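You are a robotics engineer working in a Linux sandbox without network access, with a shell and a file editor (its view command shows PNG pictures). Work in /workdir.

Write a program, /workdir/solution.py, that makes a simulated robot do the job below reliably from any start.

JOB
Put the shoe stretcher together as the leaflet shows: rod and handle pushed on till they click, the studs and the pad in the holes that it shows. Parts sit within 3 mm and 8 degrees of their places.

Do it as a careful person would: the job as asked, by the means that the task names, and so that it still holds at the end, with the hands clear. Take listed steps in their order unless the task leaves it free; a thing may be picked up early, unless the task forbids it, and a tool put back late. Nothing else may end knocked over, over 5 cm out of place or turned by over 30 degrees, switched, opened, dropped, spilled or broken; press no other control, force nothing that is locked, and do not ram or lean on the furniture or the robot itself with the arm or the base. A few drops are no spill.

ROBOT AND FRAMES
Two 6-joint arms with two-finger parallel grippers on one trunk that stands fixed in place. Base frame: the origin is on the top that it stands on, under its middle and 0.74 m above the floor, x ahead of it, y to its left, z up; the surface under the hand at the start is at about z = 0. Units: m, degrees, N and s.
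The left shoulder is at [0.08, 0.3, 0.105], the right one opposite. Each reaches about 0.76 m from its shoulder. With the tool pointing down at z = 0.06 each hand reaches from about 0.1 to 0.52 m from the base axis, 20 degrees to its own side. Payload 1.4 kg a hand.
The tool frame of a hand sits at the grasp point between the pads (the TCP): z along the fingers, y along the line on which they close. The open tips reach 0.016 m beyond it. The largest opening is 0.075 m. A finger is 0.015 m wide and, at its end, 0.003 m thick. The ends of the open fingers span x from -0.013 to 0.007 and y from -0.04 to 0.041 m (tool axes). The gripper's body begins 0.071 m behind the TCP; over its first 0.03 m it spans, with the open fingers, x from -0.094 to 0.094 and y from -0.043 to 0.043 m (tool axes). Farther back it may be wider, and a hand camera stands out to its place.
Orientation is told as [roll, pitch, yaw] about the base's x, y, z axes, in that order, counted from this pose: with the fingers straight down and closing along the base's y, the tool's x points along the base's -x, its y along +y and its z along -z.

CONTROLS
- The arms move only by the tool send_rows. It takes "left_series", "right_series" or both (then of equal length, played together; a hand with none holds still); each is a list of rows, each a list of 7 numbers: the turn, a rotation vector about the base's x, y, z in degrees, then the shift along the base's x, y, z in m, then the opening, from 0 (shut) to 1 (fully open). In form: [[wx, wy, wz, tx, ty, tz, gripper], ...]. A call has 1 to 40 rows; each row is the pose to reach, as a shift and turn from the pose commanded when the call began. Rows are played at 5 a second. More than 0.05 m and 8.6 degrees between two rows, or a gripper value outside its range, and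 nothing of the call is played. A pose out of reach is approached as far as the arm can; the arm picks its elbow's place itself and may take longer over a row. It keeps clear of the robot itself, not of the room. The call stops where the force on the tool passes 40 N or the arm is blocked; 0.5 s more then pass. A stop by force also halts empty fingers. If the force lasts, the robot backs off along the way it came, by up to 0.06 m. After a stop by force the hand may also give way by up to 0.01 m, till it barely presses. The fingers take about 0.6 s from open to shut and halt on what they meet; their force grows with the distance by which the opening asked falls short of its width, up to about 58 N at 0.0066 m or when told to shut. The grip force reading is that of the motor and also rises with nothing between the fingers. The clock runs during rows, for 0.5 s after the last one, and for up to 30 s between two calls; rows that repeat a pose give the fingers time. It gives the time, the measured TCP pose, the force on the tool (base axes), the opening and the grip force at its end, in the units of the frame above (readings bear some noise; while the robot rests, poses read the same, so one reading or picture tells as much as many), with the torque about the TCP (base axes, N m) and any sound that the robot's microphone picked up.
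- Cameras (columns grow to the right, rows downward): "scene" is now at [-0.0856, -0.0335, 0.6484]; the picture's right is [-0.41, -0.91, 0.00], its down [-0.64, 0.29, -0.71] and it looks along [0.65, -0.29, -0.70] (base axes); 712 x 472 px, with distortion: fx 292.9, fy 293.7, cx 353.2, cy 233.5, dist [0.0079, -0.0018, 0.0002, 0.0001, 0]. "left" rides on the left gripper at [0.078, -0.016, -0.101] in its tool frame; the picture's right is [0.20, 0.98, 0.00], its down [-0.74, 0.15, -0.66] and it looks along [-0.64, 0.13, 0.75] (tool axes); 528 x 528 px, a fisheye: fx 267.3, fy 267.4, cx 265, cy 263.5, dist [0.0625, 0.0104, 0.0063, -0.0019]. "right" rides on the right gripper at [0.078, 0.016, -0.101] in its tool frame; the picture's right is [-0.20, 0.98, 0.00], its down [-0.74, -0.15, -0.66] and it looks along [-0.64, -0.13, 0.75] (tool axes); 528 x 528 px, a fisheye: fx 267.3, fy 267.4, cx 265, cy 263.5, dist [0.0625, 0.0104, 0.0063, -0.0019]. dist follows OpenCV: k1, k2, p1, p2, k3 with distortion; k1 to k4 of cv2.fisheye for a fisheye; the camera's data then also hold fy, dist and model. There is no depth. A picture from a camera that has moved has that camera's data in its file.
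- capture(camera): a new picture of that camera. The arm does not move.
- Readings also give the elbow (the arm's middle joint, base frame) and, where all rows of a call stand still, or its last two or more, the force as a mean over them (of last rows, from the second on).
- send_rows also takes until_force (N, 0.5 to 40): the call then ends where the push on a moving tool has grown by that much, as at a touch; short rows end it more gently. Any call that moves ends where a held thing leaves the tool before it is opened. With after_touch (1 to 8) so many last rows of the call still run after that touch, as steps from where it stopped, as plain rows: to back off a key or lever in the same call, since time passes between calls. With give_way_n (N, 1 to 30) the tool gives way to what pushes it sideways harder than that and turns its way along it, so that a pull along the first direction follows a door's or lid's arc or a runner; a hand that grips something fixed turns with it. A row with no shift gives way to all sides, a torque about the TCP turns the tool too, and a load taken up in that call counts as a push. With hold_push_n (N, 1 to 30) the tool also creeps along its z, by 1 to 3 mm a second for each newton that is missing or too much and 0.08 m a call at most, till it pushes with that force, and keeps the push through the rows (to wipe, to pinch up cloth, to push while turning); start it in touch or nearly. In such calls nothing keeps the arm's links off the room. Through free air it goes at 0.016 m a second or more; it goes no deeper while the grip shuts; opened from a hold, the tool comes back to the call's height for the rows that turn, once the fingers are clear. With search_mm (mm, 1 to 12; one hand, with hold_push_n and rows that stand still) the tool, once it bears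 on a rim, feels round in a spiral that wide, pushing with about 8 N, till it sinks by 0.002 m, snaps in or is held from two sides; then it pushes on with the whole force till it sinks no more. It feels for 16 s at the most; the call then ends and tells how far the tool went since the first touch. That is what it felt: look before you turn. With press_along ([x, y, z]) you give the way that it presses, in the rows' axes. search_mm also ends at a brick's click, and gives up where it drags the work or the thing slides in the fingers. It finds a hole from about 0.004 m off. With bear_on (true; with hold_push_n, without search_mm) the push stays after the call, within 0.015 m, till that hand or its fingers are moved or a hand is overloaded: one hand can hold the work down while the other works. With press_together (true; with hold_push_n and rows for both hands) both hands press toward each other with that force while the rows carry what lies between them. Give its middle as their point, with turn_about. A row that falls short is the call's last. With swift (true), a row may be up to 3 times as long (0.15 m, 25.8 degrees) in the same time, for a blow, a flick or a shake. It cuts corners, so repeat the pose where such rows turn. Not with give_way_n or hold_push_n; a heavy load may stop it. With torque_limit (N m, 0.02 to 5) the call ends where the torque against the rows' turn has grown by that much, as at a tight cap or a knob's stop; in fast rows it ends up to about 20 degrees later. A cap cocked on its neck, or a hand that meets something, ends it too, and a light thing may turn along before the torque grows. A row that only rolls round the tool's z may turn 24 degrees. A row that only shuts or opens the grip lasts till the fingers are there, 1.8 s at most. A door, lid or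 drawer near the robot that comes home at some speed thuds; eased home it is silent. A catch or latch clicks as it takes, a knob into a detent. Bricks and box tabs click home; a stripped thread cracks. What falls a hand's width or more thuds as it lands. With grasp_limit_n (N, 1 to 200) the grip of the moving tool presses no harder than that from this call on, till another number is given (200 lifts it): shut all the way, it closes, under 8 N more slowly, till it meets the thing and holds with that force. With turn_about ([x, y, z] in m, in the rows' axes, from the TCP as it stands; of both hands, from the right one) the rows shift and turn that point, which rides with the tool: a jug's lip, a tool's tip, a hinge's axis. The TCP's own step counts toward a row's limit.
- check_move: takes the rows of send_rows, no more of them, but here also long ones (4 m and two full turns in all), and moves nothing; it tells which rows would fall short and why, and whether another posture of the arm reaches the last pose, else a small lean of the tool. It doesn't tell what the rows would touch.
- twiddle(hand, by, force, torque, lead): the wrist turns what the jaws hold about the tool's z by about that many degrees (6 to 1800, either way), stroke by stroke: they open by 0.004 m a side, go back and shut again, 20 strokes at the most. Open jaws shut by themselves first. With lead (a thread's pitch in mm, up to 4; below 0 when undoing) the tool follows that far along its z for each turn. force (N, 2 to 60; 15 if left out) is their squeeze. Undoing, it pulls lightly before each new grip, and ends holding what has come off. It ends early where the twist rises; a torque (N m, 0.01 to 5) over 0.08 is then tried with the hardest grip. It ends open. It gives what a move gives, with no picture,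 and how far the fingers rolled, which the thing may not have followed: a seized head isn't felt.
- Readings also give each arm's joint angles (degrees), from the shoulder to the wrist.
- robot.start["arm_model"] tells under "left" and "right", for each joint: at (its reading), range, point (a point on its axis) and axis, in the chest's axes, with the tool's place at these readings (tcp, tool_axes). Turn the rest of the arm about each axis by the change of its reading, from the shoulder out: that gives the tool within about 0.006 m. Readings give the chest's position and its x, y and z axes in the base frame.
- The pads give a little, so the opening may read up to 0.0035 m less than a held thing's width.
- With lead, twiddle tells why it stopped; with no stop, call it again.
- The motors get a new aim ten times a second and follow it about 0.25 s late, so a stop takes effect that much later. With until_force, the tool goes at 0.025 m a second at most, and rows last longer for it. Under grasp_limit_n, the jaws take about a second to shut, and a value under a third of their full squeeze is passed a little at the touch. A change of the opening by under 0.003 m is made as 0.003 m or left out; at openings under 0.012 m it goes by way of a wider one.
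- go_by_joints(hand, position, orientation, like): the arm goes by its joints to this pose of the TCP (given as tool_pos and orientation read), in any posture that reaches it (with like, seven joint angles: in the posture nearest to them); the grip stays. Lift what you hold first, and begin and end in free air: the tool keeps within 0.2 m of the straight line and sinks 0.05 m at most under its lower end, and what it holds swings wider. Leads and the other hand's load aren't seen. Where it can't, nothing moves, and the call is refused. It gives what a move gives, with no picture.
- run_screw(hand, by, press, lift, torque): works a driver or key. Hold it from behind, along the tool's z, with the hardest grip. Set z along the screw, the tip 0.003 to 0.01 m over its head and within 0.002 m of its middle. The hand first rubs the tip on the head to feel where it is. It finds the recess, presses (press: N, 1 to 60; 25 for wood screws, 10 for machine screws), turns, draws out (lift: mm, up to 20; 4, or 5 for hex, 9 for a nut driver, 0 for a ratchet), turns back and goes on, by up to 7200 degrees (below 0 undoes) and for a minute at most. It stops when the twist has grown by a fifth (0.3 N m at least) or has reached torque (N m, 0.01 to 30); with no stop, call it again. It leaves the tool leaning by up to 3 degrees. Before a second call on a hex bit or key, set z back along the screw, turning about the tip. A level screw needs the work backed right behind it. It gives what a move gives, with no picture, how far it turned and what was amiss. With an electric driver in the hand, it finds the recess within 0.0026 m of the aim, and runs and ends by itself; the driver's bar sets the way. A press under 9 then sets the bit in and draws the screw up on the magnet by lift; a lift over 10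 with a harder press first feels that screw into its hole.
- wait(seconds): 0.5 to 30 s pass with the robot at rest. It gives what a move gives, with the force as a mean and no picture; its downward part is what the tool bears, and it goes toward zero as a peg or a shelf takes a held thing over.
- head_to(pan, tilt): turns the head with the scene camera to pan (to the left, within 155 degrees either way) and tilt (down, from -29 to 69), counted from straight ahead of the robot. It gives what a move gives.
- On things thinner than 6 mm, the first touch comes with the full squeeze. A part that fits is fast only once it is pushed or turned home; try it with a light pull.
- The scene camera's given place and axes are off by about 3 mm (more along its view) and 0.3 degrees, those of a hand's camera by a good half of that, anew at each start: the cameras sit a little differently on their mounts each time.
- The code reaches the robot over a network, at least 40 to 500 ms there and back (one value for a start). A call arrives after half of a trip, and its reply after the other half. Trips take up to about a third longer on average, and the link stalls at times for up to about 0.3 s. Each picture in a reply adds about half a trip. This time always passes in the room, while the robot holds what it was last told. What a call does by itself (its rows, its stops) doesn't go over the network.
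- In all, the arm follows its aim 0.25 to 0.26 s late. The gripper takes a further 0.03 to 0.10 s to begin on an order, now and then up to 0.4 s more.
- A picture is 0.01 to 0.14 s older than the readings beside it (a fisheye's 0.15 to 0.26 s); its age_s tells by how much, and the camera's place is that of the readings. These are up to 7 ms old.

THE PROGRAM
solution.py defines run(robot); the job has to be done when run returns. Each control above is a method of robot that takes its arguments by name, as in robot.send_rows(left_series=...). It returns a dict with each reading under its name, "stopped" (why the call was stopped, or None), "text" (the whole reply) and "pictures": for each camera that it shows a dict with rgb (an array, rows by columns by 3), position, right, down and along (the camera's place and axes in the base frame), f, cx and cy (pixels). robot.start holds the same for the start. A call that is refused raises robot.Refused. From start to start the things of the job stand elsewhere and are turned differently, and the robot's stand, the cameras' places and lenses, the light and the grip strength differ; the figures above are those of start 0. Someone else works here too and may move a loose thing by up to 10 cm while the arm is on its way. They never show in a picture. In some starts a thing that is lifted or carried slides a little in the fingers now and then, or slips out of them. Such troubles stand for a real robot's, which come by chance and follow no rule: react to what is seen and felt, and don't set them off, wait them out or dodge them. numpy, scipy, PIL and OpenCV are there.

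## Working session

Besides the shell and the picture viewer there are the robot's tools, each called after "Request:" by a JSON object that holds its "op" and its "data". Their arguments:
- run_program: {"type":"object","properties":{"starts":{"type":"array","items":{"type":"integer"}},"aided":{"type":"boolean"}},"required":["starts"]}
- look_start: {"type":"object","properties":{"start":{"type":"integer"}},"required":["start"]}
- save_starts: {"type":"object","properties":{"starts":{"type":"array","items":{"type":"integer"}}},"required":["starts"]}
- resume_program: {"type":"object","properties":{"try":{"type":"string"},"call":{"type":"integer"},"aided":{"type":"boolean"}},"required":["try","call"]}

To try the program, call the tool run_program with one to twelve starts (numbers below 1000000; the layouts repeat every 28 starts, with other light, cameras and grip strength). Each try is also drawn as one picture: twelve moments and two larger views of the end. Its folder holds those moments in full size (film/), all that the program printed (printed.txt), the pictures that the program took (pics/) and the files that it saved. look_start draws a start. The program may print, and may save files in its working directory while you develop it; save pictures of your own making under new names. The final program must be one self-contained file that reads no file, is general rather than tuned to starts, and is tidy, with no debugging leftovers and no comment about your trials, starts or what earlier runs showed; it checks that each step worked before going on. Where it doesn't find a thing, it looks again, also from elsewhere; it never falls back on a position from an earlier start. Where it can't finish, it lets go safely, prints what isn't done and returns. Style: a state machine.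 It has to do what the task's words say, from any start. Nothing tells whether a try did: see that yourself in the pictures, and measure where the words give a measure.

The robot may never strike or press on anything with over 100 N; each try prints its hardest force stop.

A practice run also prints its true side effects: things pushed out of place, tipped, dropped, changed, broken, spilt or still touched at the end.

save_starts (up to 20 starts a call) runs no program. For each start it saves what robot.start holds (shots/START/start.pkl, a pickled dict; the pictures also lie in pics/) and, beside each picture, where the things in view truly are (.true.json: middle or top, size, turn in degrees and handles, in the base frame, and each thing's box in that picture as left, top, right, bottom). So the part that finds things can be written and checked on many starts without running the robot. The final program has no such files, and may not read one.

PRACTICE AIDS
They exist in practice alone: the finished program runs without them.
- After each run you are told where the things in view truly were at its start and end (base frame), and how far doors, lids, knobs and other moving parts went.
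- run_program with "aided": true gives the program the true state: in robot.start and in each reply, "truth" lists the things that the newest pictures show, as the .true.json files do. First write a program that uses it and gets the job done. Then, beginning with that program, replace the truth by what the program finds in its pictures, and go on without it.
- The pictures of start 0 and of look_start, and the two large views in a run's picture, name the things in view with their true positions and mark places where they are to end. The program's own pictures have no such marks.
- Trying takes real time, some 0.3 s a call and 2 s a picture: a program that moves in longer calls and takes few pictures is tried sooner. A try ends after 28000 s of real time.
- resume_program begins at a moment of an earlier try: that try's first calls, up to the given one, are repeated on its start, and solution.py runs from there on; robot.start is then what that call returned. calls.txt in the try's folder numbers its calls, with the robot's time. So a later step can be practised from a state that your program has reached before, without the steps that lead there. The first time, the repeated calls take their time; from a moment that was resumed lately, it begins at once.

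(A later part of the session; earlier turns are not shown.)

```bash
cd /workdir && cat src/f_job.py | sed -n 420,669p
```

```text
        for side in SIDES:
            self.park(side)
        raise Trouble(f"the {name} is nowhere to be seen")

    def plan(self):
        world, name, held = self.world, self.name, self.held()
        engaged = self.is_engaged(name) and not held
        planner = Planner(world, name, engaged, held, self.failed[name], self.pushed[name] * PARTS[name].clicks)
        leg = planner.first_leg() or (held and planner.last_leg())
        if leg is None:
            if held:
                self.set_down_here()
            elif self.distance(name) > FAR - 0.04 and not self.drawn and room_to_draw(world) > 0.02:
                return State.DRAW_BOARD
            self.eyes.lost.add(name)
            raise Trouble(f"the {name} is out of reach")
        self.leg, body = leg, world.bodies[name]
        if engaged:
            world.attach(name, "toe")
            body.local = PARTS[name].seat @ shift(max(self.off_seat(name)[0], HOME), 0, 0) @ leg.goal
        else:
            body.local = body.local @ leg.twin
        return State.MAKE_ROOM

    def make_room(self):
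        """Has the other hand back the toe block if the part goes on the rod, else keep away."""
        side, other = self.leg.side, OTHER[self.leg.side]
        backs = self.leg.fork is not None and (self.held() or self.is_engaged(self.name) or self.has_room_to_take())
        if not backs or self.holder != other:
            self.park(other)
            if backs and self.held():
                self.bring_near()
            elif backs or self.holder:
                self.park(side)
        if backs:
            self.hold_toe(other, self.leg.fork)
        return State.TAKE if not self.held() else State.LINE_UP if self.leg.mounts else State.PUT_DOWN

    def take(self):
        rig, world, name, side, grip = self.rig, self.world, self.name, self.leg.side, self.leg.grip
        engaged = self.is_engaged(name)
        rig.set_opening(side, grip.opening(0.018))
        self.approach(side, name, grip.tool, np.array([1.8, 1.8, 1.3]) * MM)
        rig.set_opening(side, 0)
        if not -3.5 * MM < world.opening[side] - grip.width < grip.excess + 1 * MM:
            raise Trouble(f"the fingers did not close on the {name}")
        rig.width[side] = grip.width
        world.attach(name, side)
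        world.loosen(name, spread([4, 0.7, 4], [0.4, 2, 0.4]) * (2.5 if grip.excess else 1))
        if not grip.excess:
            world.constrain(name, side, lambda pose: np.array([carry(pose, grip.point)[1] / (0.2 * MM),
                                                               *pose[[0, 2], :3] @ grip.tool[:3, 1] / (0.5 * DEG)]))
        self.misses = rig.clicks = 0
        if engaged:
            return State.SEAT
        lifts = [raised(world.pose(side), height) for height in (0.03, 0.02)]
        lifts = [tool for tool in lifts if joint_room(world.joints_for(side, tool)).min() > JOINT_MARGIN]
        rig.move(side, lifts[0] if lifts else raised(backed_off(world.pose(side), 0.01), 0.01), step=0.008)
        world.loosen("rack", SLID)
        world.loosen(name, spread(0.5, 0.2))
        self.look(side, name, fresh=[name])
        return State.MAKE_ROOM if self.leg.mounts else State.PLAN

    def put_down(self):
        """Sets the part on the mat, to take it anew."""
        rig, world, name, side = self.rig, self.world, self.name, self.leg.side

        def goal(height):
            return raised(world.pose("board") @ self.leg.goal @ inverse(world.relative(name, side)), height)

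        self.back_out()
        rig.travel(side, rig.joints_for(side, goal(LIFT), goal(0.015)))
        self.look(side)
        if not self.has_slipped():
            rig.settle(side, goal(6 * MM))
            self.look(side)
        if self.has_slipped():
            return State.PLAN
        rig.glide(side, goal(-1.5 * MM))
        rig.set_opening(side, self.leg.grip.opening(0.018))
        world.place(name, "board", shift(*(world.relative(name, "board") - self.leg.goal)[:2, 3], 0) @ self.leg.goal, LYING)
        rig.move(side, backed_off(world.pose(side), HOVER))
        self.look(side)
        return State.CHOOSE

    def line_up(self):
        """Brings the part's mouth before the place where it goes on, by sight."""
        rig, name, side, part = self.rig, self.name, self.leg.side, PARTS[self.name]
        aside = TRIES[self.misses] + [0, part.above]
        self.bring_near()
        rig.settle(side, self.goal(part.entry + 0.012, aside))
        if self.misses % 3 == 1 and self.leg.fork is not None:
            self.look_from_aside()
        self.brace()
        self.look_at_work()
        if self.is_engaged(name):
            raise Trouble(f"the {name} doesn't come off again")
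        for tolerance in np.array([0.8, 1.0, 1.3, 2, 3]) * MM:
            if self.has_slipped():
                return State.PLAN
            rig.settle(side, self.goal(part.entry + BEFORE_MOUTH, aside))
            self.look_at_work()
            if np.linalg.norm(self.off_seat(name)[1:] - aside) < tolerance:
                return State.ENGAGE
        raise Trouble(f"something keeps the {name} from being lined up")

    def engage(self):
        """Feels for the mouth: the part gets some millimetres on only where it fits."""
        rig, name, side, part = self.rig, self.name, self.leg.side, PARTS[self.name]
        for way in (STRAIGHT_ON, ROUND_AND_ON):
            rig.glide(side, *[self.goal(part.entry - point[0], TRIES[self.misses] + point[1:]) for point in way], step=2 * MM)
            self.look_at_work(touching=True)
            if self.is_engaged(name):
                self.world.loosen(name, spread(0, np.linalg.norm(self.off_seat(name)[1:]) / MM / 2))
                self.world.constrain(name, "toe", lambda pose: carry(inverse(part.seat), pose[:3, 3])[1:] / (1 * MM))
                return State.SEAT
        self.misses = (self.misses + 1) % len(TRIES)
        if not self.misses:
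            raise Trouble(f"the {name} doesn't go on")
        return State.LINE_UP

    def seat(self):
        """Slides the part along to its seat and pushes it home."""
        rig, name, side, part = self.rig, self.name, self.leg.side, PARTS[self.name]
        left = self.off_seat(name)[0]
        self.brace()
        for distance in np.linspace(left, 0, 1 + math.ceil(max(left - 3 * MM, 0) / 0.045))[1:]:
            rig.glide(side, self.goal(distance), step=2.5 * MM)
            self.look_at_work(touching=True)
            if self.off_seat(name)[0] > distance + 0.02:
                return State.LINE_UP
        self.push(side, part)
        self.look_at_work(touching=True)
        return State.LET_GO

    def let_go(self):
        world, name, part = self.world, self.name, PARTS[self.name]
        self.rig.relax()
        left = 0 if self.has_clicked() else max(self.off_seat(name)[0], 0)
        play = np.abs(part.seat[:3, 0]) * (0 if self.has_clicked() else 3) + 0.2
        world.place(name, "toe", part.seat @ shift(left, 0, 0) @ self.leg.goal, spread([2, 0.2, 0.2], play))
        self.withdraw(self.leg.side, self.leg.grip.opening(0.008))
        world.loosen("toe", SLID)
        if name == "handle" and self.holder:
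            self.nudge_toe(4 * MM)  # the heel block lags on the mat, which closes the gaps on the rod
        return State.CHECK

    def check(self):
        """A part that clicks is home once it has clicked, any other if it is seen at its seat."""
        name, part = self.name, PARTS[self.name]
        self.look(self.leg.side)
        if not self.has_clicked():
            if "toe" in self.eyes.lost:
                raise Trouble("the toe block is not where it was")
            if self.eyes.matches[name].refutes():
                self.lose(name)
                raise Trouble(f"the {name} is not on its seat")
            if part.clicks or self.off_seat(name)[0] > (NEARLY_HOME if part.on_rod else HOME):
                raise Trouble(f"the {name} has not gone home")
        self.home.add(name)
        return State.CHOOSE

    def recover(self):
        """After a setback: goes on with a part that is still held, else gets the hands clear."""
        rig, world, name = self.rig, self.world, self.name
        if self.leg and (self.held() or self.setbacks[name] > 1 or not self.eyes.lost & {name, "toe"}):
            self.failed[name].append((self.leg.side, self.leg.grip))
        if rig.dropper():
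            rig.width[rig.dropper()] = 0.0
            self.lose(name)
        rig.relax()
        empty = [side for side in SIDES if not world.load(side)]
        for side in empty:
            if side != self.holder:
                if rig.asked_opening[side] == 0:
                    rig.set_opening(side, min(world.opening[side] + 0.016, MAX_OPENING))
                if Obstacles(world, side).gap(world.joints[side], world.opening[side], 0.01) < 0.01:
                    with contextlib.suppress(Trouble):
                        rig.move(side, backed_off(world.pose(side), 0.03))
        if self.held() and np.linalg.norm(self.off_seat(name)) < PARTS[name].entry + 0.02:
            with contextlib.suppress(Trouble):
                self.look_at_work(touching=True)
            if self.has_clicked():
                return State.LET_GO
            if self.is_engaged(name) and "toe" not in self.eyes.lost:
                return State.SEAT if self.setbacks[name] % 2 and name not in self.eyes.lost else State.LET_GO
        if isinstance(self.problem, Crowding):
            self.crowded.add(name)
            for side in 2 * empty:  # one hand may have to go before the other can
                with contextlib.suppress(Trouble):
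                    self.park(side)
        return State.CHOOSE if name else State.SURVEY

    def inspect(self):
        """Looks once more at the parts that no click holds; one that has left its hole is taken up again."""
        world, loose = self.world, {name for name, part in PARTS.items() if not part.on_rod}
        for name in loose:
            world.loosen(name, spread(0, 2 * EZ))
        seen, missed, shunned = set(), collections.Counter(), []
        for _ in range(4):
            if seen != loose and self.view(carry(world.pose("toe"), [-0.08, 0, 0]), shunned):
                shunned.append(world.camera_pose(self.eyes.picture)[:3, 3])
                seen |= {name for name in loose if self.eyes.matches[name].confirms()}
                missed.update(name for name in loose if self.eyes.matches[name].refutes())
        for name in loose - seen:
            if missed[name] > 1:
                self.lose(name)
        self.home -= {name for name in seen if self.off_seat(name)[0] > HOME}
        if len(self.home) < len(PARTS):
            raise Trouble("a part has left its seat")
        return State.RETURN_BOARD

    def return_board(self):
        """Slides the board back to where it was."""
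        if abs(self.drawn) > 0.02:
            self.slide_board(self.drawn)
        return State.FINISH

    def finish(self):
        for side in SIDES:
            self.park(side)
        print("The shoe stretcher is put together.")
        return State.DONE

    def give_up(self):
        """Sets down what is held, puts the board back and clears the hands, as far as that goes."""
        def set_down():
            self.rig.relax()
            if self.held() and self.is_engaged(self.name):
                self.let_go()
            elif self.held():
                self.leg = Planner(self.world, self.name, held=self.held()).last_leg() or self.leg
                if not self.leg.mounts:
                    self.put_down()

        def let_go_anyway():
            if self.held():
                self.set_down_here()

        if self.name:
            for action in (set_down, let_go_anyway, self.return_board, *[functools.partial(self.park, side) for side in SIDES]):
                with contextlib.suppress(Trouble, ValueError):
                    action()
        missing = [name for name in PARTS if name not in self.home] or ["clearing up"]
        print(f"Not done: {', '.join(missing)} ({self.problem}).")
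        return State.DONE


def run(robot):
    Job(robot).run()
```

```bash
cd /workdir && cat src/b2_parts.py src/b3_parts.py
```

```text
# Each part's frame has its origin on the side that goes on first and x along the way it comes off.
# The board's frame lies on the mat, x along the board toward the stretcher's handle, y toward the leaflet.

MAT_HEIGHT, RACK_HEIGHT = 0.009, 0.0073
BOARD_WIDTH = 0.33
AXIS_HEIGHT = 24  # mm, of the bores in both blocks
UP = frame(EZ, -EX, (0, 0, 0))
HOLES = [(-117.05, 17, 2.23), (-117.05, -17, 2.23), (-92.05, 17, 5.64), (-92.05, -17, 5.64),
         (-67.05, 17, 9.41), (-67.05, -17, 9.41), (-40.05, 0, 14.98)]


def board_solids():
    return [Solid(box((-292, 292), (-156.8, 156.8), (-0.02, 0)), "mat", opaque=False, samples=200, blur=0.15),
            Solid(box((-300, 300), (-165, 165), (-9, -0.1)), margin=0)]


def rack_solids():
    posts = [(-260.5, -30), (-212.5, -30), (-164.5, -30), (-235.5, 30)]
    cradles = [(-47, -9.3, 12.5, 24), (42, -9.3, 12.5, 24), (125, -9.2, 16, 19), (146, -9.2, 16, 19),
               (229, 15, 13, 20), (244, 15, 13, 17)]  # x, y, half width, height
    return ([Solid(box((-285, 285), (-60, 60), (7.29, 7.31)), "lit wood", opaque=False, samples=160, blur=0.15),
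             Solid(box((-285, 285), (-60, 60), (0, 7.2)), margin=0)]
            + [Solid(carry(shift(x, y, 0) @ UP, lathe([(7, 9), (23.3, 9)], 12)), margin=0) for x, y in posts]
            + [Solid(box((x - 4, x + 4), (y + sign * half, y + sign * (half - 7)), (7, top)))
               for x, y, half, top in cradles for sign in (1, -1)])


def leaflet_solids():
    face = np.vstack([box((-210, 210), (-96.5, -93), (0,)), box((-210, 210), (56, 59.5), (265,))])
    stand = np.vstack([box((-208, 208), (-93, 96.5), (0,)), box((-208, 208), (59.5,), (262,))])
    return [Solid(face, "white", roughness=1.5, margin=5), Solid(stand, "white", samples=0)]


def toe_solids():
    """Its cross-sections are halves of rounded boxes: (x, half width, height)."""
    sections = [(-152, 2.85, 10.44), (-149, 12.18, 15.96), (-142, 20.11, 20.96), (-130, 28.07, 25.23),
                (-112, 35, 28.35), (-90, 38.61, 31.14), (-66, 38.68, 34.5), (-35, 32.22, 40.91), (-2, 25.6, 44.15)]
    angles = np.linspace(0, math.pi, 17)
    across, up = np.sign(np.cos(angles)) * np.abs(np.cos(angles)) ** 0.517, np.abs(np.sin(angles)) ** 0.517
    rings = [np.column_stack([np.full(17, x), half * across, height * up - AXIS_HEIGHT]) for x, half, height in sections]
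    return ([Solid(np.vstack(half), "beech", roughness=0.4, blur=0.4) for half in (rings[:6], rings[5:])]
            + [Solid(lathe([(-2, 8.5), (0, 8.5)]), "brass", opaque=False, roughness=0.2)]
            + [disc(np.array(hole), (-0.15, hole[1] * 0.005, 1), 2.55, "hole", blur=1.0) for hole in HOLES])


def heel_solids():
    outline = [(0.7, 24.87), (2, 25.66), (30, 26.15), (38, 25.17), (44, 22.81), (49, 19.13), (52, 14.36), (53.8, 7.32)]
    levels = [(0, 1), (3.35, 0), (43, 0), (46, 3.23)]  # height, and how far its edges are rounded off there
    corners = [[27.25 + (x - 27.25) * (1 - inset / 27), sign * y * (1 - inset / 26), z - AXIS_HEIGHT]
               for x, y in outline for sign in (1, -1) for z, inset in levels]
    return ([Solid(corners, "beech", roughness=0.3, samples=120)]
            + [Solid(lathe([(x, 9.07), (x + 0.45, 9.07)]), "brass", opaque=False) for x in (0, 53.9)])


def rod_solids():
    band = lathe([(0, 1), (143, 1)], 16) * [1, 3.8, 2.9] + [0, 0, 1.1]
    return [Solid(band, "steel", roughness=0.3, samples=120, blur=1.0, upright=True),
            Solid(lathe([(20.55, 7.78), (26.5, 7.78)]), "brass"), Solid(lathe([(0, 4), (143, 4)], 12))]


def handle_solids():
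    bar = lathe([(-26.3, 4.7), (-25.3, 5.7), (25.3, 5.7), (26.3, 4.7)], 20)
    return [Solid(lathe([(0, 8.86), (32.6, 8.86)]), "red"), Solid(carry(frame(EY, EZ, (25.75, 0, 0)), bar), "red")]


def button_solids(colour, *head):
    return [Solid(lathe(head), colour), Solid(lathe([(-13, 2.3), (0, 2.3)], 12), colour, roughness=0.2)]


SHAPES = {
    "board": board_solids(), "rack": rack_solids(), "leaflet": leaflet_solids(), "toe": toe_solids(),
    "heel": heel_solids(), "rod": rod_solids(), "spacer": [Solid(lathe([(0, 11.8), (39.5, 11.8)]), "black")],
    "handle": handle_solids(),
    **{name: button_solids("white in shade", (0, 7.96), (6.08, 7.96), (9.11, 6.94), (10.74, 2.93))
       for name in ("stud1", "stud2", "stud3")},
    "pad": button_solids("blue", (0, 13.72), (7.29, 13.72), (10.17, 10.83), (11.8, 5)),
}


def finger_solids(sign):
    tip = np.vstack([box((6.23, -5.69), (0, 2.75), (15.35,)), box((6.3, -31.69), (0.79, 8.02), (-14,))])
    root = np.vstack([box((6.4, -31.8), (0.69, 8.12), (-13,)), box((7, -62), (0, 26), (-50,)),
                      box((7, -88), (0, 26), (-72,))])
    return [Solid(tip * [1, sign, 1], "finger", margin=1), Solid(root * [1, sign, 1], "finger", margin=2, samples=0)]


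FINGERS = {sign: finger_solids(sign) for sign in (1, -1)}
PALM = Solid(box((7, -90), (-46, 46), (-61, -95)), margin=2)
NECK = Solid(carry(shift(-44, 0, 0) @ UP, lathe([(-200, 31), (-90, 31)], 12)), margin=2)
CAMERA_BLOCK = Solid(box((-11.5, 11.5), (-11.5, 11.5), (-24, 0)), margin=3)
LIMBS = [Solid(lathe([(-40, 50), (145, 50)], 8), margin=10), Solid(lathe([(-40, 50), (UPPER_ARM / MM + 40, 50)], 8), margin=10),
         Solid(lathe([(-40, 45), (FOREARM / MM + 30, 34)], 12), margin=15),
         Solid(lathe([(-30, 34), (WRIST / MM + 35, 33)], 12), margin=15),
         Solid(lathe([(0, 31), (92, 31)], 12), margin=5)]  # the fifth joint's motor stands out from the wrist
HAND_CAMERA = {side: frame((0.203 * sign, 0.979, 0), (-0.643, 0.133 * sign, 0.754), (0.078, -0.016 * sign, -0.101))
               for side, sign in (("left", 1), ("right", -1))}
TABLE = Solid(box((-1000, 1500), (-1500, 1500), (-50, 0)))
STAND = [Solid(carry(UP, lathe([(0, 50), (60, 50), (110, 36)], 12)), margin=8),
         Solid(np.vstack([box((-25, 25), (-25, 25), (100,)), box((-250, -10), (-70, 70), (700,))]), margin=10),
         *[Solid(box((25, 96), (200 * sign, 400 * sign), (0, 8))) for sign in (1, -1)]]


def part_solids(name, pose):
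    return [(solid, righted(pose) if solid.upright else pose) for solid in SHAPES[name]]


def hand_solids(side, opening):
    """The gripper's solids with their poses in the tool's frame."""
    result = [(solid, shift(0, sign * opening / 2, 0)) for sign in (1, -1) for solid in FINGERS[sign]]
    return result + [(PALM, np.eye(4)), (NECK, np.eye(4)), (CAMERA_BLOCK, HAND_CAMERA[side])]


def arm_solids(chain):
    points = [chain.points[0] * [1, 1, 0], *chain.points[1:5], chain.points[4] - chain.axes[4]]
    return [(solid, frame(unit(b - a), chain.axes[1], a)) for solid, a, b in zip(LIMBS, points, points[1:])]


# ---------------------------------------------------------------- how the parts are held and where they belong

TIP_LENGTH, TIP_HALF_WIDTH = 15.35 * MM, 6 * MM


class Grip:
    """A way to hold a part: the tool's pose in the part's frame and the point midway between the pads.

    mounts: the part can be put on with it. excess: how much wider the part is for a hand that comes askew.
    """

    def __init__(self, cost, tool, point, width, mounts, excess=0.0):
        self.cost, self.tool, self.point, self.width, self.mounts, self.excess = cost, tool, point, width, mounts, excess

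    def opening(self, play):
        return min(self.width + self.excess + play, MAX_OPENING)


def pinches(cost, point, width, depths, pitches, base=FINGERS_DOWN, mounts=True, pitch_cost=0.0, excess=0):
    """Grips that close along the y of `base` on a point (mm), with the fingertips a depth (mm) past it.

    The hand is pitched about that line, with its camera on either side; the mouth's side is better.
    """
    point = np.array(point) * MM
    return [Grip(cost + 1.2 * flip + 0.5 * rank + pitch_cost * pitch ** 2,
                 shift(point) @ base @ turn(pitch * EY) @ turn(flip * math.pi * EZ) @ shift(0, 0, depth * MM - TIP_LENGTH),
                 point, width * MM, mounts, excess * MM)
            for pitch in np.array(pitches) * DEG for flip in (0, 1) for rank, depth in enumerate(depths)]


def spins(degrees):
    return [turn(angle * DEG * EX) for angle in range(0, 360, degrees)]


def lying(name, attitude, key=0):
    """A thing in an attitude with its lowest point at height 0 and its solid number `key` over the origin."""
    lowest = min(carry(attitude, solid.corners)[:, 2].min() for solid in SHAPES[name] if solid.opaque)
    return shift(*-carry(attitude, SHAPES[name][key].centre)[:2], -lowest) @ attitude


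class Part:
    """All that is known of a part beforehand.

    seat: its pose at home in the toe block's frame. entry: how far (mm) it is engaged there.
    twins: turns that leave it looking the same. rests: how it may lie on a level top, the usual way
    first. push: the force that seats it, or the most that is tried if it clicks. above: how much
    higher (mm) it is lined up, to keep it off the mat.
    """

    def __init__(self, name, seat, entry, grips, twins, rests, push, clicks=False, above=0, key=0):
        self.seat, self.entry, self.grips, self.twins = seat, entry * MM, grips, twins
        self.rests, self.key = [lying(name, attitude, key) for attitude in rests], key
        self.push, self.clicks, self.above = push, clicks, above * MM
        self.on_rod = abs(seat[0, 0]) > 0.5


def button(name, hole, width, head, slope):
    base = inverse(UP) @ FINGERS_DOWN
    grips = pinches(0, (head, 0, 0), width, [1.7], range(-60, 61, 10), base, pitch_cost=4)
    grips += pinches(1, (head, 0, 0), width, [1.7], range(70, 291, 20), base, mounts=False)
    return Part(name, shift(np.array(HOLES[hole]) * MM + 1.2 * MM * EZ) @ UP, 12, grips, spins(15),
                [turn(-slope * DEG * EY), turn(90 * DEG * EY)], 15)


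def heel_grips():
    around, above = range(-180, 180, 10), range(-70, 71, 5)
    grips = [grip for cost, x in ((0, 20), (0.2, 10), (0.2, 30)) for grip in pinches(cost, (x, 0, 2), 52, [4], around)]
    grips += pinches(0.3, (20, 0, 13), 52, [4], above)
    grips += pinches(0.5, (27.2, 0, 11), 54.5, [4], sorted({*around, *above}), turn(90 * DEG * EZ) @ FINGERS_DOWN, False)
    for yaw in (-20, 20, 70, 110):
        grips += pinches(3, (24, 0, 12), 52, [4], above, turn(yaw * DEG * EZ) @ FINGERS_DOWN, False, excess=9)
    return grips


PARTS = {
    "rod": Part("rod", shift(-0.0206, 0, 0), 20.6,
                [grip for cost, x in ((0, 80), (0.3, 65), (0.6, 50), (1.5, 100))
                 for grip in pinches(cost, (x, 0, 0), 8, [6, 2.5], range(-50, 51, 10))],
                spins(15), [turn(1.86 * DEG * EY)], 34, clicks=True, key=1),
    "spacer": Part("spacer", shift(0.0059, 0, 0), 116.5, pinches(0, (19.75, 0, 0), 23.6, [5], range(-60, 61, 10)),
                   spins(15), [np.eye(4), UP], 6),
    "heel": Part("heel", shift(0.046, 0, 0), 76.4, heel_grips(), spins(360),
                 spins(90) + [UP], 8, above=4),
    "handle": Part("handle", shift(0.1032, 0, 0), 19.2,
                   pinches(0, (25.75, 0, 0), 53.6, [6, 3], range(-60, 61, 5)),
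                   spins(180), [np.eye(4)], 34, clicks=True),
    "stud1": button("stud1", 0, 16, 3.7, 24), "stud2": button("stud2", 3, 16, 3.7, 24),
    "stud3": button("stud3", 4, 16, 3.7, 24), "pad": button("pad", 6, 27.4, 4.2, 41),
}
ON_RACK = {"rod": shift(-0.086, -0.009, 0.0237), "spacer": shift(0.115, -0.009, 0.0262),
           "handle": shift(0.222, 0.015, 0.0252), "pad": shift(-0.2353, 0.03, 0.0237) @ UP,
           "stud1": shift(-0.1644, -0.03, 0.0237) @ UP, "stud2": shift(-0.2124, -0.03, 0.0237) @ UP,
           "stud3": shift(-0.2604, -0.03, 0.0237) @ UP}
```

```bash
cd /workdir && ls runs/056_start559161 runs/056_start559161/film; ls runs/056_start559161/pics | wc -l; head -c 600 runs/056_start559161/calls.txt; echo; cut -c1-170 runs/056_start559161/calls.txt | grep -n -i "click" | head; cat dev/hooks.py | head -120; cat dev/CONF_quiet.py
```

```text
runs/056_start559161:
calls.txt
film
film.png
pics
printed.txt
solution.py

runs/056_start559161/film:
00_0s.png
01_23s.png
02_45s.png
03_86s.png
04_131s.png
05_197s.png
06_254s.png
07_365s.png
08_514s.png
09_682s.png
10_760s.png
11_868s.png
316
1 0.1 s capture
2 0.8 s capture
3 4.6 s send_rows
4 4.7 s capture
5 10.1 s send_rows
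6 11.5 s send_rows
7 15.8 s send_rows
8 15.8 s capture
9 21.4 s send_rows
10 23.4 s send_rows
11 23.5 s capture
12 23.9 s capture
13 29.3 s send_rows
14 30.1 s send_rows
15 30.2 s capture
16 37.7 s send_rows
17 38.7 s send_rows
18 40.2 s send_rows
19 45.3 s send_rows
20 46.6 s send_rows
21 46.7 s capture
22 51.0 s send_rows
23 51.1 s capture
24 55.1 s send_rows
25 55.2 s capture
26 59.8 s send_rows
27 59.9 s capture
28 62.1 s send_rows
29 65.7 s send_rows
30 65.7 s capture
31 67.9 s send_rows
32 71.9 s send_ro
# ---- dev hooks
import pickle, time, os, sys, traceback
np.set_printoptions(suppress=True, linewidth=200, precision=1)
DEV = dict(n=0, calls=0, truth=[], save=True, t0=time.time(), stop=None)
CONF = {}
if os.path.exists('/workdir/dev/CONF.py'): exec(open('/workdir/dev/CONF.py').read())
TRUE_NAME = dict(toe='toe block', heel='heel block', rod='stretcher rod', spacer='spacer', handle='handle', pad='instep pad', stud1='stud', stud2='stud', stud3='stud', rack='rack')
CENTRE = dict(toe=(-.076, 0, -.002), heel=(.0273, 0, -.001), rod=(.0715, 0, 0), spacer=(.02, 0, 0), handle=(.0165, 0, 0), pad=(-.0005, 0, 0), stud1=(-.001, 0, 0), stud2=(-.001, 0, 0), stud3=(-.001, 0, 0), rack=(0, 0, .012))
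def true_thing(w, name):
    c = carry(w.pose(name), CENTRE[name])
    t = [x for x in DEV['truth'] if TRUE_NAME[name] in x['name']]
    return c, (min(t, key=lambda x: np.linalg.norm(np.array(x['centre']) - c)) if t else None)
def truth_err(w, name):
    if not w.is_known(name): return ''
    c, t = true_thing(w, name)
    if t is None: return ''
    return 'err%s' % ((c - t['centre']) @ w.pose('toe')[:3, :3] * 1e3)
def overlay(w, pic, k=2):
    im = cv2.resize(np.ascontiguousarray(pic.raw[..., ::-1].astype(np.uint8)), None, fx=k, fy=k, interpolation=cv2.INTER_CUBIC)
    cam = w.camera_pose(pic)
    for o in w.outlines(pic, [b.name for b in w.known()] + ['left', 'right']):
        off, sure = w.measure(pic, o, np.zeros((len(o.points), len(w.cov))), 2.5)
        for p, a, s in zip(pic.pixels(carry(inverse(cam), o.points)), off, sure):
            cv2.circle(im, tuple(int(round(v * k + (k - 1) / 2)) for v in p), 1 if k > 1 else 0, (0, 255, 0) if s > 0 and abs(a) < 1 else (0, 255, 255) if s > 0 else (255, 128, 0) if s < 0 else (0, 0, 255), -1)
    return im[::-1, ::-1] if pic.fisheye else im
class Spy:
    def __init__(s, robot):
        s.r = robot; s.start = robot.start; s.Refused = robot.Refused
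        DEV['truth'] = robot.start.get('truth', [])
    def __getattr__(s, name):
        def f(**k):
            DEV['calls'] += 1
            r = getattr(s.r, name)(**k)
            if r.get('truth'): DEV['truth'] = r['truth']
            if name != 'capture':
                DEV['reply'] = r
                odd = [l for l in r['text'].splitlines() if not l.startswith(('stops so far', 'clock', 'left_', 'right_', 'chest', 'head', 'truth', 'left joints allow', 'right joints allow'))]
                if odd: print('   [%d] %s !! %s' % (DEV['calls'], name, ' | '.join(odd)[:300]))
            else: DEV['last_capture'] = r
            return r
        return f
def dump_look(eyes, before, tag=''):
    w = eyes.world; job = DEV['job']
    DEV['n'] += 1
    extra = ''
    if job.name in PARTS and w.is_known(job.name):
        name = job.name
        extra = '| %s %s toe %s' % (name, truth_err(w, name), truth_err(w, 'toe'))
        if job.leg is not None and np.linalg.norm(job.off_seat(name)[1:]) < .03 and job.off_seat(name)[0] < PARTS[name].entry + .04:
            rel = inverse(job.seat_pose(name)) @ w.pose(name)
            extra += ' off%s tilt%s toe@%s %.1f bias%s' % (rel[:3, 3] / MM, rel[1:3, 0] / DEG, w.relative('toe', 'board')[:2, 3] / MM, heading(w.relative('toe', 'board')[:3, 0]) / DEG, job.rig.bias[job.leg.side] / DEG)
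        elif job.leg is not None and w.root(name) is None:
            extra += ' miss%s' % (carry(inverse(w.pose(name) @ job.leg.grip.tool), w.pose(job.leg.side)[:3, 3]) / MM)
    print(' '.join((' '.join(['%s%d [%d] %s' % (tag, DEV['n'], DEV['calls'], eyes.picture.camera[0]), ' '.join('%s %.2f/%d' % (n, v.share, v.telling) for n, v in eyes.matches.items() if v.telling > 9 and (v.share < .75 or n == job.name)), 'LOST%s' % sorted(eyes.lost) if eyes.lost else '', extra])).split()).join(['  ', '']).replace('[ ', '['))
    if DEV['save']:
        cv2.imwrite('o%03d.jpg' % DEV['n'], overlay(w, eyes.picture), [1, 85])
        pickle.dump(dict(before=before, after=w.snapshot(), joints=dict(w.joints), mount=w.mount, camera=eyes.picture.camera, reply=DEV['last_capture'], lost=set(eyes.lost), name=job.name), open('p%03d.pkl' % DEV['n'], 'wb'))
def state_before(w):
    return pickle.dumps((w.snapshot(), dict(w.joints), dict(w.opening), dict(w.colours)))
_look = Eyes.look
def look(self, camera, *a, **k):
    before = state_before(self.world)
    r = _look(self, camera, *a, **k)
    dump_look(self, before, 'look ' if r else 'BADlook ')
    return r
Eyes.look = look
_search = Eyes.search
def search(self, name):
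    before = state_before(self.world)
    r = _search(self, name)
    dump_look(self, before, 'search %s %s %s ' % (name, r, truth_err(self.world, name)))
    return r
Eyes.search = search
_locate = Eyes.locate_leaflet
def locate(self):
    _locate(self)
    t = [x for x in DEV['truth'] if 'leaflet' in x['name']]; P = self.world.pose('leaflet')
    if t: print('   leaflet off', (P[:2, 3] - t[0]['centre'][:2]) @ P[:2, :2] / MM, '%.0f' % ((heading(P[:3, 0]) / DEG - t[0]['yaw'] + 180) % 360 - 180))
Eyes.locate_leaflet = locate
_follow = Eyes.follow
def follow(self, name, prior, *a):
    old = self.world.bodies[name].local
    r = _follow(self, name, prior, *a)
    if r is not prior: print('   followed', name, step_between(old, self.world.bodies[name].local) / ([DEG] * 3 + [MM] * 3))
    return r
Eyes.follow = follow
_exert = Rig.exert
def exert(self, leans, aims=()):
    w = self.world; t0 = {s: w.pose(s) for s in leans}
    _exert(self, leans, aims)
    R = DEV['job'].seat_pose(DEV['job'].name)[:3, :3] if not aims and DEV['job'].name in PARTS else w.pose('board')[:3, :3]
    if aims: print('   tips z', *[carry(w.pose(s), TIP_LENGTH * EZ)[2].round(4) for s in SIDES], end='')
    print('   exert', *[x for s in leans for x in (s[0], '%.0fdeg' % (np.abs(leans[s]).max() / DEG), (w.pose(s)[:3, 3] - t0[s][:3, 3]) @ R / MM, 'F', np.array(DEV['reply'][s + '_ft_force']) @ R)])
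Rig.exert = exert
_first = Planner.first_leg
def first_leg(self):
    leg = _first(self); w = self.world
    print('   plan cost %.1f' % self.cost)
    for tb, pl, h in self.entries or []:
        side, g = self.holds[h]; rel = inverse(w.pose('board')) @ tb.poses[pl]; tool = tb.poses[pl] @ g.tool
        print('     ', side, 'c %.1f g %.1f' % (tb.costs[pl, h], g.cost), g.point / MM, 'tilt %.0f' % (math.acos(-tool[2, 2]) / DEG), 'q', np.round(w.joints_for(side, tool) / DEG).astype(int), 'at', rel[:2, 3] / MM, 'yaw %.0f' % (heading(rel[:3, 0]) / DEG))
    return leg
Planner.first_leg = first_leg
_step = Job.step
def step(self, state):
    DEV['job'] = self
    checkpoint(self, state)
    print('%s %s [call %d, %.0f s, clock %.0f]' % (state.name, self.name, DEV['calls'], time.time() - DEV['t0'], DEV.get('reply', {}).get('clock', 0)), flush=True)
    if time.time() - DEV['t0'] > CONF.get('seconds', 2400) or sum(self.setbacks.values()) > CONF.get('setbacks', 4) or self.misses > CONF.get('misses', 6) or CONF.get('stop', lambda j, s: 0)(self, state):
        print('DEV STOP'); return State.DONE
    n = sum(self.setbacks.values())
    r = _step(self, state)
    if sum(self.setbacks.values()) > n: print('  TROUBLE', self.problem)
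    if state in (State.DRAW_BOARD, State.RETURN_BOARD): print('   drawn %.0f' % (self.drawn / MM), [(x['centre'], x['yaw']) for x in DEV['truth'] if 'board' in x['name']], self.world.pose('board')[:2, 3] / MM)
    if state is State.INSPECT: print('   final', {n: self.off_seat(n).round(4).tolist() for n in PARTS})
    if state is State.TAKE and self.leg: print('   closed %.1f for %.1f' % (self.world.opening[self.leg.side] / MM, self.leg.grip.width / MM))
    return r
Job.step = step
def checkpoint(job, st):
    w = job.world
CONF.update(seconds=4200,setbacks=12,misses=7)
DEV['save']=True
import builtins as _b
def print(*a,**k):
    k.pop('flush',None)
    with open('log.txt','a') as f: _b.print(*a,file=f,**k)
    if a and str(a[0]).startswith(('Not done','The shoe','DEV STOP')): _b.print(*a)
```

```bash
cd /workdir && cat src/d_motion.py
```

```text
# ---------------------------------------------------------------- moving

OTHER = {"left": "right", "right": "left"}
JOINT_MARGIN = 2 * DEG
ROW_LENGTH, ROW_TURN = 0.035, 6.5 * DEG
TRAVEL_GAP = 0.025
REST_ROWS = 6  # a soft arm swings on after a move, and a picture is a little older than the readings
WRIST_OUT = 0.09  # nearer to the first joint's axis, the tool's pose hardly tells that joint's angle
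MOST_LEAN = 29 * DEG  # an arm whose joint lies farther off its aim stops as blocked
MOST_BIAS = np.array([1.5, 2, 2, 4, 4, 4]) * DEG  # a joint that rests farther off is held back by something
# A joint sticks anywhere near its aim. Shaking the aim, ever less, leaves the joint in the middle.
SHAKE = np.array([0.6, 1.5, -1.3, 1.2, 1.2, 1.2]) * DEG
FADING = [1, -0.9, 0.8, -0.7, 0.6, -0.52, 0.44, -0.36, 0.28, -0.2, 0.1, 0, 0]


class Trouble(Exception):
    """A step did not go as planned."""


class Crowding(Trouble):
    """The robot keeps its arms from coming any nearer to each other."""


class Obstacles:
    """All that an arm and its load must not touch. berth: how many times wider a gap to the other arm has to be."""

    def __init__(self, world, side, ignore=(), extra=(), berth=1):
        self.world, self.side = world, side
        self.load = [(solid, world.relative(name, side)) for name in world.load(side) if name not in ignore
                     for solid in SHAPES[name] if solid.opaque]
        solids = [(None, solid, np.eye(4)) for solid in (TABLE, *STAND)] + [(None, *entry) for entry in extra]
        solids += [(name, solid, pose) for name, solid, pose in world.placed_solids()
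                   if solid.opaque and name not in (*ignore, side + " arm") and world.root(name) != side]
        self.planes = [solid.planes @ inverse(pose) - [0, 0, 0, solid.margin] for _, solid, pose in solids]
        self.probes = [carry(pose, solid.probes) for _, solid, pose in solids]
        self.margins = [solid.margin for _, solid, _ in solids]
        self.weights = np.array([1 / berth if name in (OTHER[side], OTHER[side] + " arm") else 1 for name, _, _ in solids])
        self.all_planes = np.vstack(self.planes)
        self.firsts = np.cumsum([0] + [len(planes) for planes in self.planes[:-1]])

    def solids_gap(self, solids, enough):
        """The least distance of the placed solids from the obstacles, or `enough`."""
        centres = np.array([[*carry(pose, solid.centre), 1] for solid, pose in solids])
        least = np.maximum.reduceat(centres @ self.all_planes.T, self.firsts, axis=1)
        least -= np.array([[solid.radius + solid.margin] for solid, _ in solids])
        result = enough
        for i, j in zip(*np.nonzero(least * self.weights < enough)):
            solid, pose = solids[i]
            planes = self.planes[j] @ pose
            gap = (solid.probes @ planes[:, :3].T + planes[:, 3]).max(1).min() - solid.margin
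            if (gap - solid.radius) * self.weights[j] < result:
                inner = solid.clearance(carry(inverse(pose), self.probes[j])).min()
                result = min(result, min(gap, inner - solid.margin - self.margins[j]) * self.weights[j])
        return result

    def gap(self, q, opening, enough=TRAVEL_GAP):
        """The least distance of the arm, its hand and its load from anything, or `enough`."""
        hand, limbs = self.world.hand_at(self.side, q), arm_solids(self.world.true_chain(self.side, q))
        solids = [(solid, hand @ pose) for solid, pose in hand_solids(self.side, opening) + self.load]
        points = np.vstack([carry(pose, solid.corners) for solid, pose in solids])
        own = min(solid.clearance(carry(inverse(pose), points)).min() for solid, pose in limbs[:2])
        return min(own + 0.01, self.solids_gap(solids + limbs[2:], enough))


def wrist_out(side, q):
    chain = Chain(side, q)
    return np.cross(chain.points[4] - chain.points[0], chain.axes[1])[2]


def is_sound(side, q):
    """Whether a posture is one to plan with."""
    return joint_room(q).min() >= JOINT_MARGIN and wrist_out(side, q) >= WRIST_OUT


def dense(side, corners, length=ROW_LENGTH, angle=ROW_TURN):
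    """Joint angles along straight lines from corner to corner, in short steps; without the first corner."""
    path = []
    for start, end in zip(corners, corners[1:]):
        tools = [Chain(side, q).tool for q in np.linspace(start, end, 7)]
        steps = max(max(np.linalg.norm(step[3:]) / length, np.linalg.norm(step[:3]) / angle)
                    for step in map(step_between, tools, tools[1:]))
        path += list(np.linspace(start, end, 2 + int(6 * steps))[1:])
    return path


def find_route(obstacles, start, goal, opening, room, dice):
    """Corners of a way that leaves all things `room`, less only near its ends; or None."""
    side = obstacles.side
    ends = [(Chain(side, q).tool[:3, 3], obstacles.gap(q, opening) - 1.5 * MM) for q in (start, goal)]
    least_out = min(WRIST_OUT, *(wrist_out(side, q) - 2 * MM for q in (start, goal)))

    def is_free(corners, room=room):
        path = dense(side, corners, 0.015, 5 * DEG)[:-1]
        for i in sorted(range(len(path)), key=lambda i: i % 5):
            ways = [(np.linalg.norm(Chain(side, path[i]).tool[:3, 3] - end), gap) for end, gap in ends]
            need = min(room, *(0.2 * way + (gap if way < 0.03 else max(gap, -4 * MM)) for way, gap in ways))
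            if wrist_out(side, path[i]) < least_out or obstacles.gap(path[i], opening, need) < need:
                return False
        return True

    def raised(q, angle):
        return q - angle * np.eye(6)[1]

    if is_free([start, goal]):
        return [start, goal]
    level = max(end[2] for end, _ in ends)
    if obstacles.load:  # it is kept low, so that it doesn't fall far if it slips
        tools = np.array([Chain(side, q).tool for q in np.linspace(start, goal, 6)])
        for share, lift in itertools.product((0.8, 0.6), np.arange(0.012, 0.08, 0.012)):
            tools[:, 2, 3] = level + lift
            corners = [start, *solve_joints(side, tools), goal]
            if all(is_sound(side, q) for q in corners[1:-1]) and is_free(corners, share * room):
                return corners
    for first, last in ((3, 3), (6, 6), (12, 12), (0, 15), (15, 0), (22, 22)):
        corners = [start, raised(start, first * DEG), raised(goal, last * DEG), goal]
        if is_free(corners):
            return corners
    reached = [[start]], [[goal]]
    for attempt in range(500):
        near, far = reached[attempt % 2], reached[1 - attempt % 2]
        way = near[dice.integers(len(near))]
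        corner = way[-1] + dice.normal(0, 18 * DEG, 6) * dice.uniform(0.2, 1.3)
        corner += dice.uniform(0, 0.4) * (far[0][0] - way[-1])
        if obstacles.load and Chain(side, corner).tool[2, 3] > level + 0.04 + attempt * 0.5 * MM:
            continue
        if is_sound(side, corner) and obstacles.gap(corner, opening) >= room and is_free([way[-1], corner]):
            near.append(way + [corner])
            for rest in sorted(far, key=lambda other: len(other) + np.abs(other[-1] - corner).sum())[:2]:
                if is_free([corner, rest[-1]]):
                    corners = near[-1] + rest[::-1]
                    return corners[::-1] if attempt % 2 else corners
    return None


def lean_for(world, side, q, force, point):
    """By how much an arm that stays at q has to be aimed past it to exert `force` at `point`."""
    return world.true_chain(side, q).torques(force, point) / STIFFNESS


def bearable(q, lean):
    return np.abs(lean).max() <= MOST_LEAN and joint_room(q + lean).min() > 0


def arms_gap(commands):
    """The least distance of the arms at a pair of commands: the robot keeps them apart where they are aimed."""
    chains = {side: Chain(side, commands[side]) for side in SIDES}
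    limbs = {side: arm_solids(chains[side])[1:] for side in SIDES}
    gaps = []
    for side, chain in chains.items():
        solids = [(solid, chain.tool @ pose) for solid, pose in hand_solids(side, 0.03)] + limbs[side]
        points = np.vstack([carry(pose, solid.probes) for solid, pose in solids])
        gaps += [limb.clearance(carry(inverse(pose), points)).min() for limb, pose in limbs[OTHER[side]]]
    return min(gaps)


class Rig:
    """The robot's controls, in terms of the world model.

    An arm's command is the sum of three sets of joint angles. aim: where it is to rest. bias: what
    makes up for its sag. lean: what makes it exert a force. width: that of a hand's load.
    adrift: after a stop it is not known exactly what command the robot counts its rows from.
    """

    def __init__(self, robot):
        self.robot, self.world, self.readings = robot, World(robot.start), robot.start
        self.aim, self.command = dict(self.world.joints), dict(self.world.joints)
        self.bias = {side: np.zeros(6) for side in SIDES}
        self.lean = {side: np.zeros(6) for side in SIDES}
        self.asked_opening = {side: MAX_OPENING for side in SIDES}
        self.width = {side: 0.0 for side in SIDES}
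        self.shakes = {side: 0 for side in SIDES}
        self.clicks, self.adrift = 0, False
        self.dice = np.random.default_rng(0)

    def call(self, control, **arguments):
        try:
            reply = getattr(self.robot, control)(**arguments)
        except self.robot.Refused as refusal:
            raise Trouble(f"{control} was refused: {refusal}") from None
        if "left_tool_pos" in reply:
            self.readings = reply
            self.world.take_readings(reply)
        self.clicks += any(word in str(reply.get("heard")) for word in ("snap", "click"))
        return reply

    def dropper(self):
        """The hand whose fingers have shut on nothing since they took hold, or None."""
        return next((side for side in SIDES if self.width[side] and self.world.opening[side] < self.width[side] - 4.5 * MM), None)

    def rows(self, side, commands):
        start = Chain(side, self.command[side]).tool
        grip = float(np.clip(self.asked_opening[side] / MAX_OPENING, 0, 1))
        steps = [step_between(start, Chain(side, q).tool) for q in commands]
        return [[*map(float, step[:3] / DEG), *map(float, step[3:]), grip] for step in steps]

    def send(self, commands):
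        """Sends equally many joint commands to both arms, in as many calls as it takes."""
        lead = max(len(dense(side, [self.command[side], commands[side][0]])) for side in SIDES)
        commands = {side: [*np.linspace(self.command[side], way[0], lead + 1)[1:], *way[1:]] for side, way in commands.items()}
        count = 40 if max(np.ptp(way, axis=0).max() for way in commands.values()) < 50 * DEG else 22
        reply = self.call("send_rows", **{side + "_series": self.rows(side, commands[side][:count]) for side in SIDES})
        stopped, short = reply["stopped"], re.findall(r"(\w+) hand out of reach.*?row (\d+).*?short by ([\d.]+) m", reply["text"])
        before, self.command = self.command, {side: commands[side][:count][-1] for side in SIDES}
        if short:
            self.fall_short({side: [before[side], *commands[side]] for side in SIDES}, short)
        self.adrift |= bool(short or stopped)
        if stopped or not any(lean.any() for lean in self.lean.values()):
            self.anchor()
        # A fork that the toe block leaves also counts as a grip that is lost; that is no reason to stop.
        if short or self.dropper() or (stopped and "left the tool" not in stopped):
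            for side in SIDES:
                leaning = self.lean[side].any() and not stopped
                self.lean[side] = (self.command[side] - self.bias[side] - self.aim[side]) * leaning
                self.aim[side] = self.command[side] - self.bias[side] - self.lean[side]
            if "other arm" in reply["text"]:
                raise Crowding("the arms are in each other's way")
            raise Trouble(stopped or ("a pose is out of reach" if short else "a part has left the fingers"))
        if stopped:
            count = int(re.search(r"row (\d+)", stopped).group(1)) - 1
        if count < len(commands["left"]):
            self.send({side: way[count:] for side, way in commands.items()})

    def anchor(self):
        """If adrift, commands each arm to the very pose that it reads."""
        sides, self.adrift = SIDES * self.adrift, False
        for side in sides:
            readings, self.command[side] = self.readings, self.world.joints[side]
            try:
                self.call("go_by_joints", hand=side, position=list(readings[side + "_tool_pos"]),
                          orientation=list(readings[side + "_orientation"]), like=list(readings[side + "_joint angles"]))
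            except Trouble:
                self.adrift = True

    def fall_short(self, commands, reports):
        """Takes back the commands to where a call ended that did not reach a row. reports: (side, row, metres)."""
        row = min(int(report[1]) for report in reports)
        self.command = {side: commands[side][row] for side in SIDES}
        for side, _, metres in reports:
            start, end = commands[side][row - 1:row + 1]
            length = np.linalg.norm((Chain(side, end).tool - Chain(side, start).tool)[:3, 3])
            self.command[side] = end + (start - end) * min(float(metres) / max(length, MM), 1)

    def play(self, side, path):
        """Takes an arm's aim through a path of joint angles."""
        paths = {side: path, OTHER[side]: [self.aim[OTHER[side]]] * len(path)}
        self.aim[side] = path[-1]
        self.send({arm: [q + self.bias[arm] + self.lean[arm] for q in paths[arm]] for arm in SIDES})

    def set_opening(self, side, opening):
        self.asked_opening[side], self.width[side] = opening, 0.0
        self.play(side, [self.aim[side]] * 5)

    def exert(self, leans, aims=()):
        """Changes the arms' leans, and with them their aims, little by little."""
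        self.lean.update(leans)
        self.aim.update(aims)
        goals = {side: self.aim[side] + self.bias[side] + self.lean[side] for side in SIDES}
        count = 2 + int(max(np.abs(goals[side] - self.command[side]).max() for side in SIDES) / (2 * DEG))
        self.send({side: [*np.linspace(self.command[side], goal, count)[1:], goal] for side, goal in goals.items()})

    def relax(self, sides=SIDES):
        leaning = [side for side in sides if self.lean[side].any()]
        if leaning:
            self.exert({side: np.zeros(6) for side in leaning})
        for side in leaning:
            self.world.loosen_arm(side, 0.3)

    def joints_for(self, side, *tools):
        """The joint angles for the first of some poses that is within reach."""
        for tool in tools:
            q = self.world.joints_for(side, tool)
            if joint_room(q).min() >= (JOINT_MARGIN / 2 if tool is tools[-1] else JOINT_MARGIN):
                return q
        raise Trouble(f"the {side} hand can't reach its goal")

    def travel(self, side, goal):
        """Goes round all things to the joint angles `goal`."""
        world = self.world
        opening = world.opening[side] if self.width[side] else max(world.opening[side], self.asked_opening[side])
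        for divisor, berth in ((1, 2), (2, 3.5), (2, 2), (5, 4), (5, 1)):
            room = TRAVEL_GAP / divisor
            corners = find_route(Obstacles(world, side, berth=berth), world.joints[side], goal, opening, room, self.dice)
            if corners:
                self.shakes[side] = 0
                stride = 0.01 + room * (0.4 if self.width[side] else 1)
                return self.play(side, dense(side, [self.aim[side]] + corners[1:], stride) + [goal] * REST_ROWS)
        raise Trouble(f"no free way for the {side} hand")

    def line(self, side, tools, step):
        """The path along which the hand goes straight from its aim to one pose after the other."""
        path = []
        for start, end in zip([self.world.hand_at(side, self.aim[side]), *tools], tools):
            way = step_between(start, end)
            count = 1 + int(max(np.linalg.norm(way[:3]) / (4 * DEG), np.linalg.norm(way[3:]) / step))
            path += [self.joints_for(side, nudged(start, way * (i + 1) / count)) for i in range(count)]
        return path

    def move(self, side, *tools, step=0.012):
        path = self.line(side, tools, step)
        self.play(side, path + path[-1:] * (REST_ROWS - 1))

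    def settle(self, side, tool, strength=1.0):
        """Goes straight to a pose in free air, shakes the joints into place and learns their bias."""
        path = self.line(side, [tool], 0.012)
        self.shakes[side] = 1 if len(path) > 3 else self.shakes[side] + 1
        self.play(side, path + [path[-1] + k * strength * SHAKE for k in FADING])
        change = (self.aim[side] - self.world.joints[side]) * max(1 / self.shakes[side], 0.33)
        bias = np.clip(self.bias[side] + change, -MOST_BIAS, MOST_BIAS)
        self.aim[side], self.bias[side] = self.aim[side] + self.bias[side] - bias, bias

    def glide(self, side, *tools, step=1.5 * MM, strength=0.8):
        """Goes slowly straight through poses; the shaking keeps the joints from sticking and parts from jamming."""
        path = self.line(side, tools, step)
        shaken = [q + (-1) ** (len(path) - i) * strength * SHAKE for i, q in enumerate(path)]
        self.play(side, shaken + [path[-1] + k * strength * SHAKE for k in FADING[2:]])

    def capture(self, camera):
        picture = Picture(camera, self.call("capture", camera=camera)["pictures"][camera])
        if camera in SIDES:
            self.world.learn_mount(picture)
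        if self.world.is_known("board"):
            self.world.balance(picture)
        return picture
```

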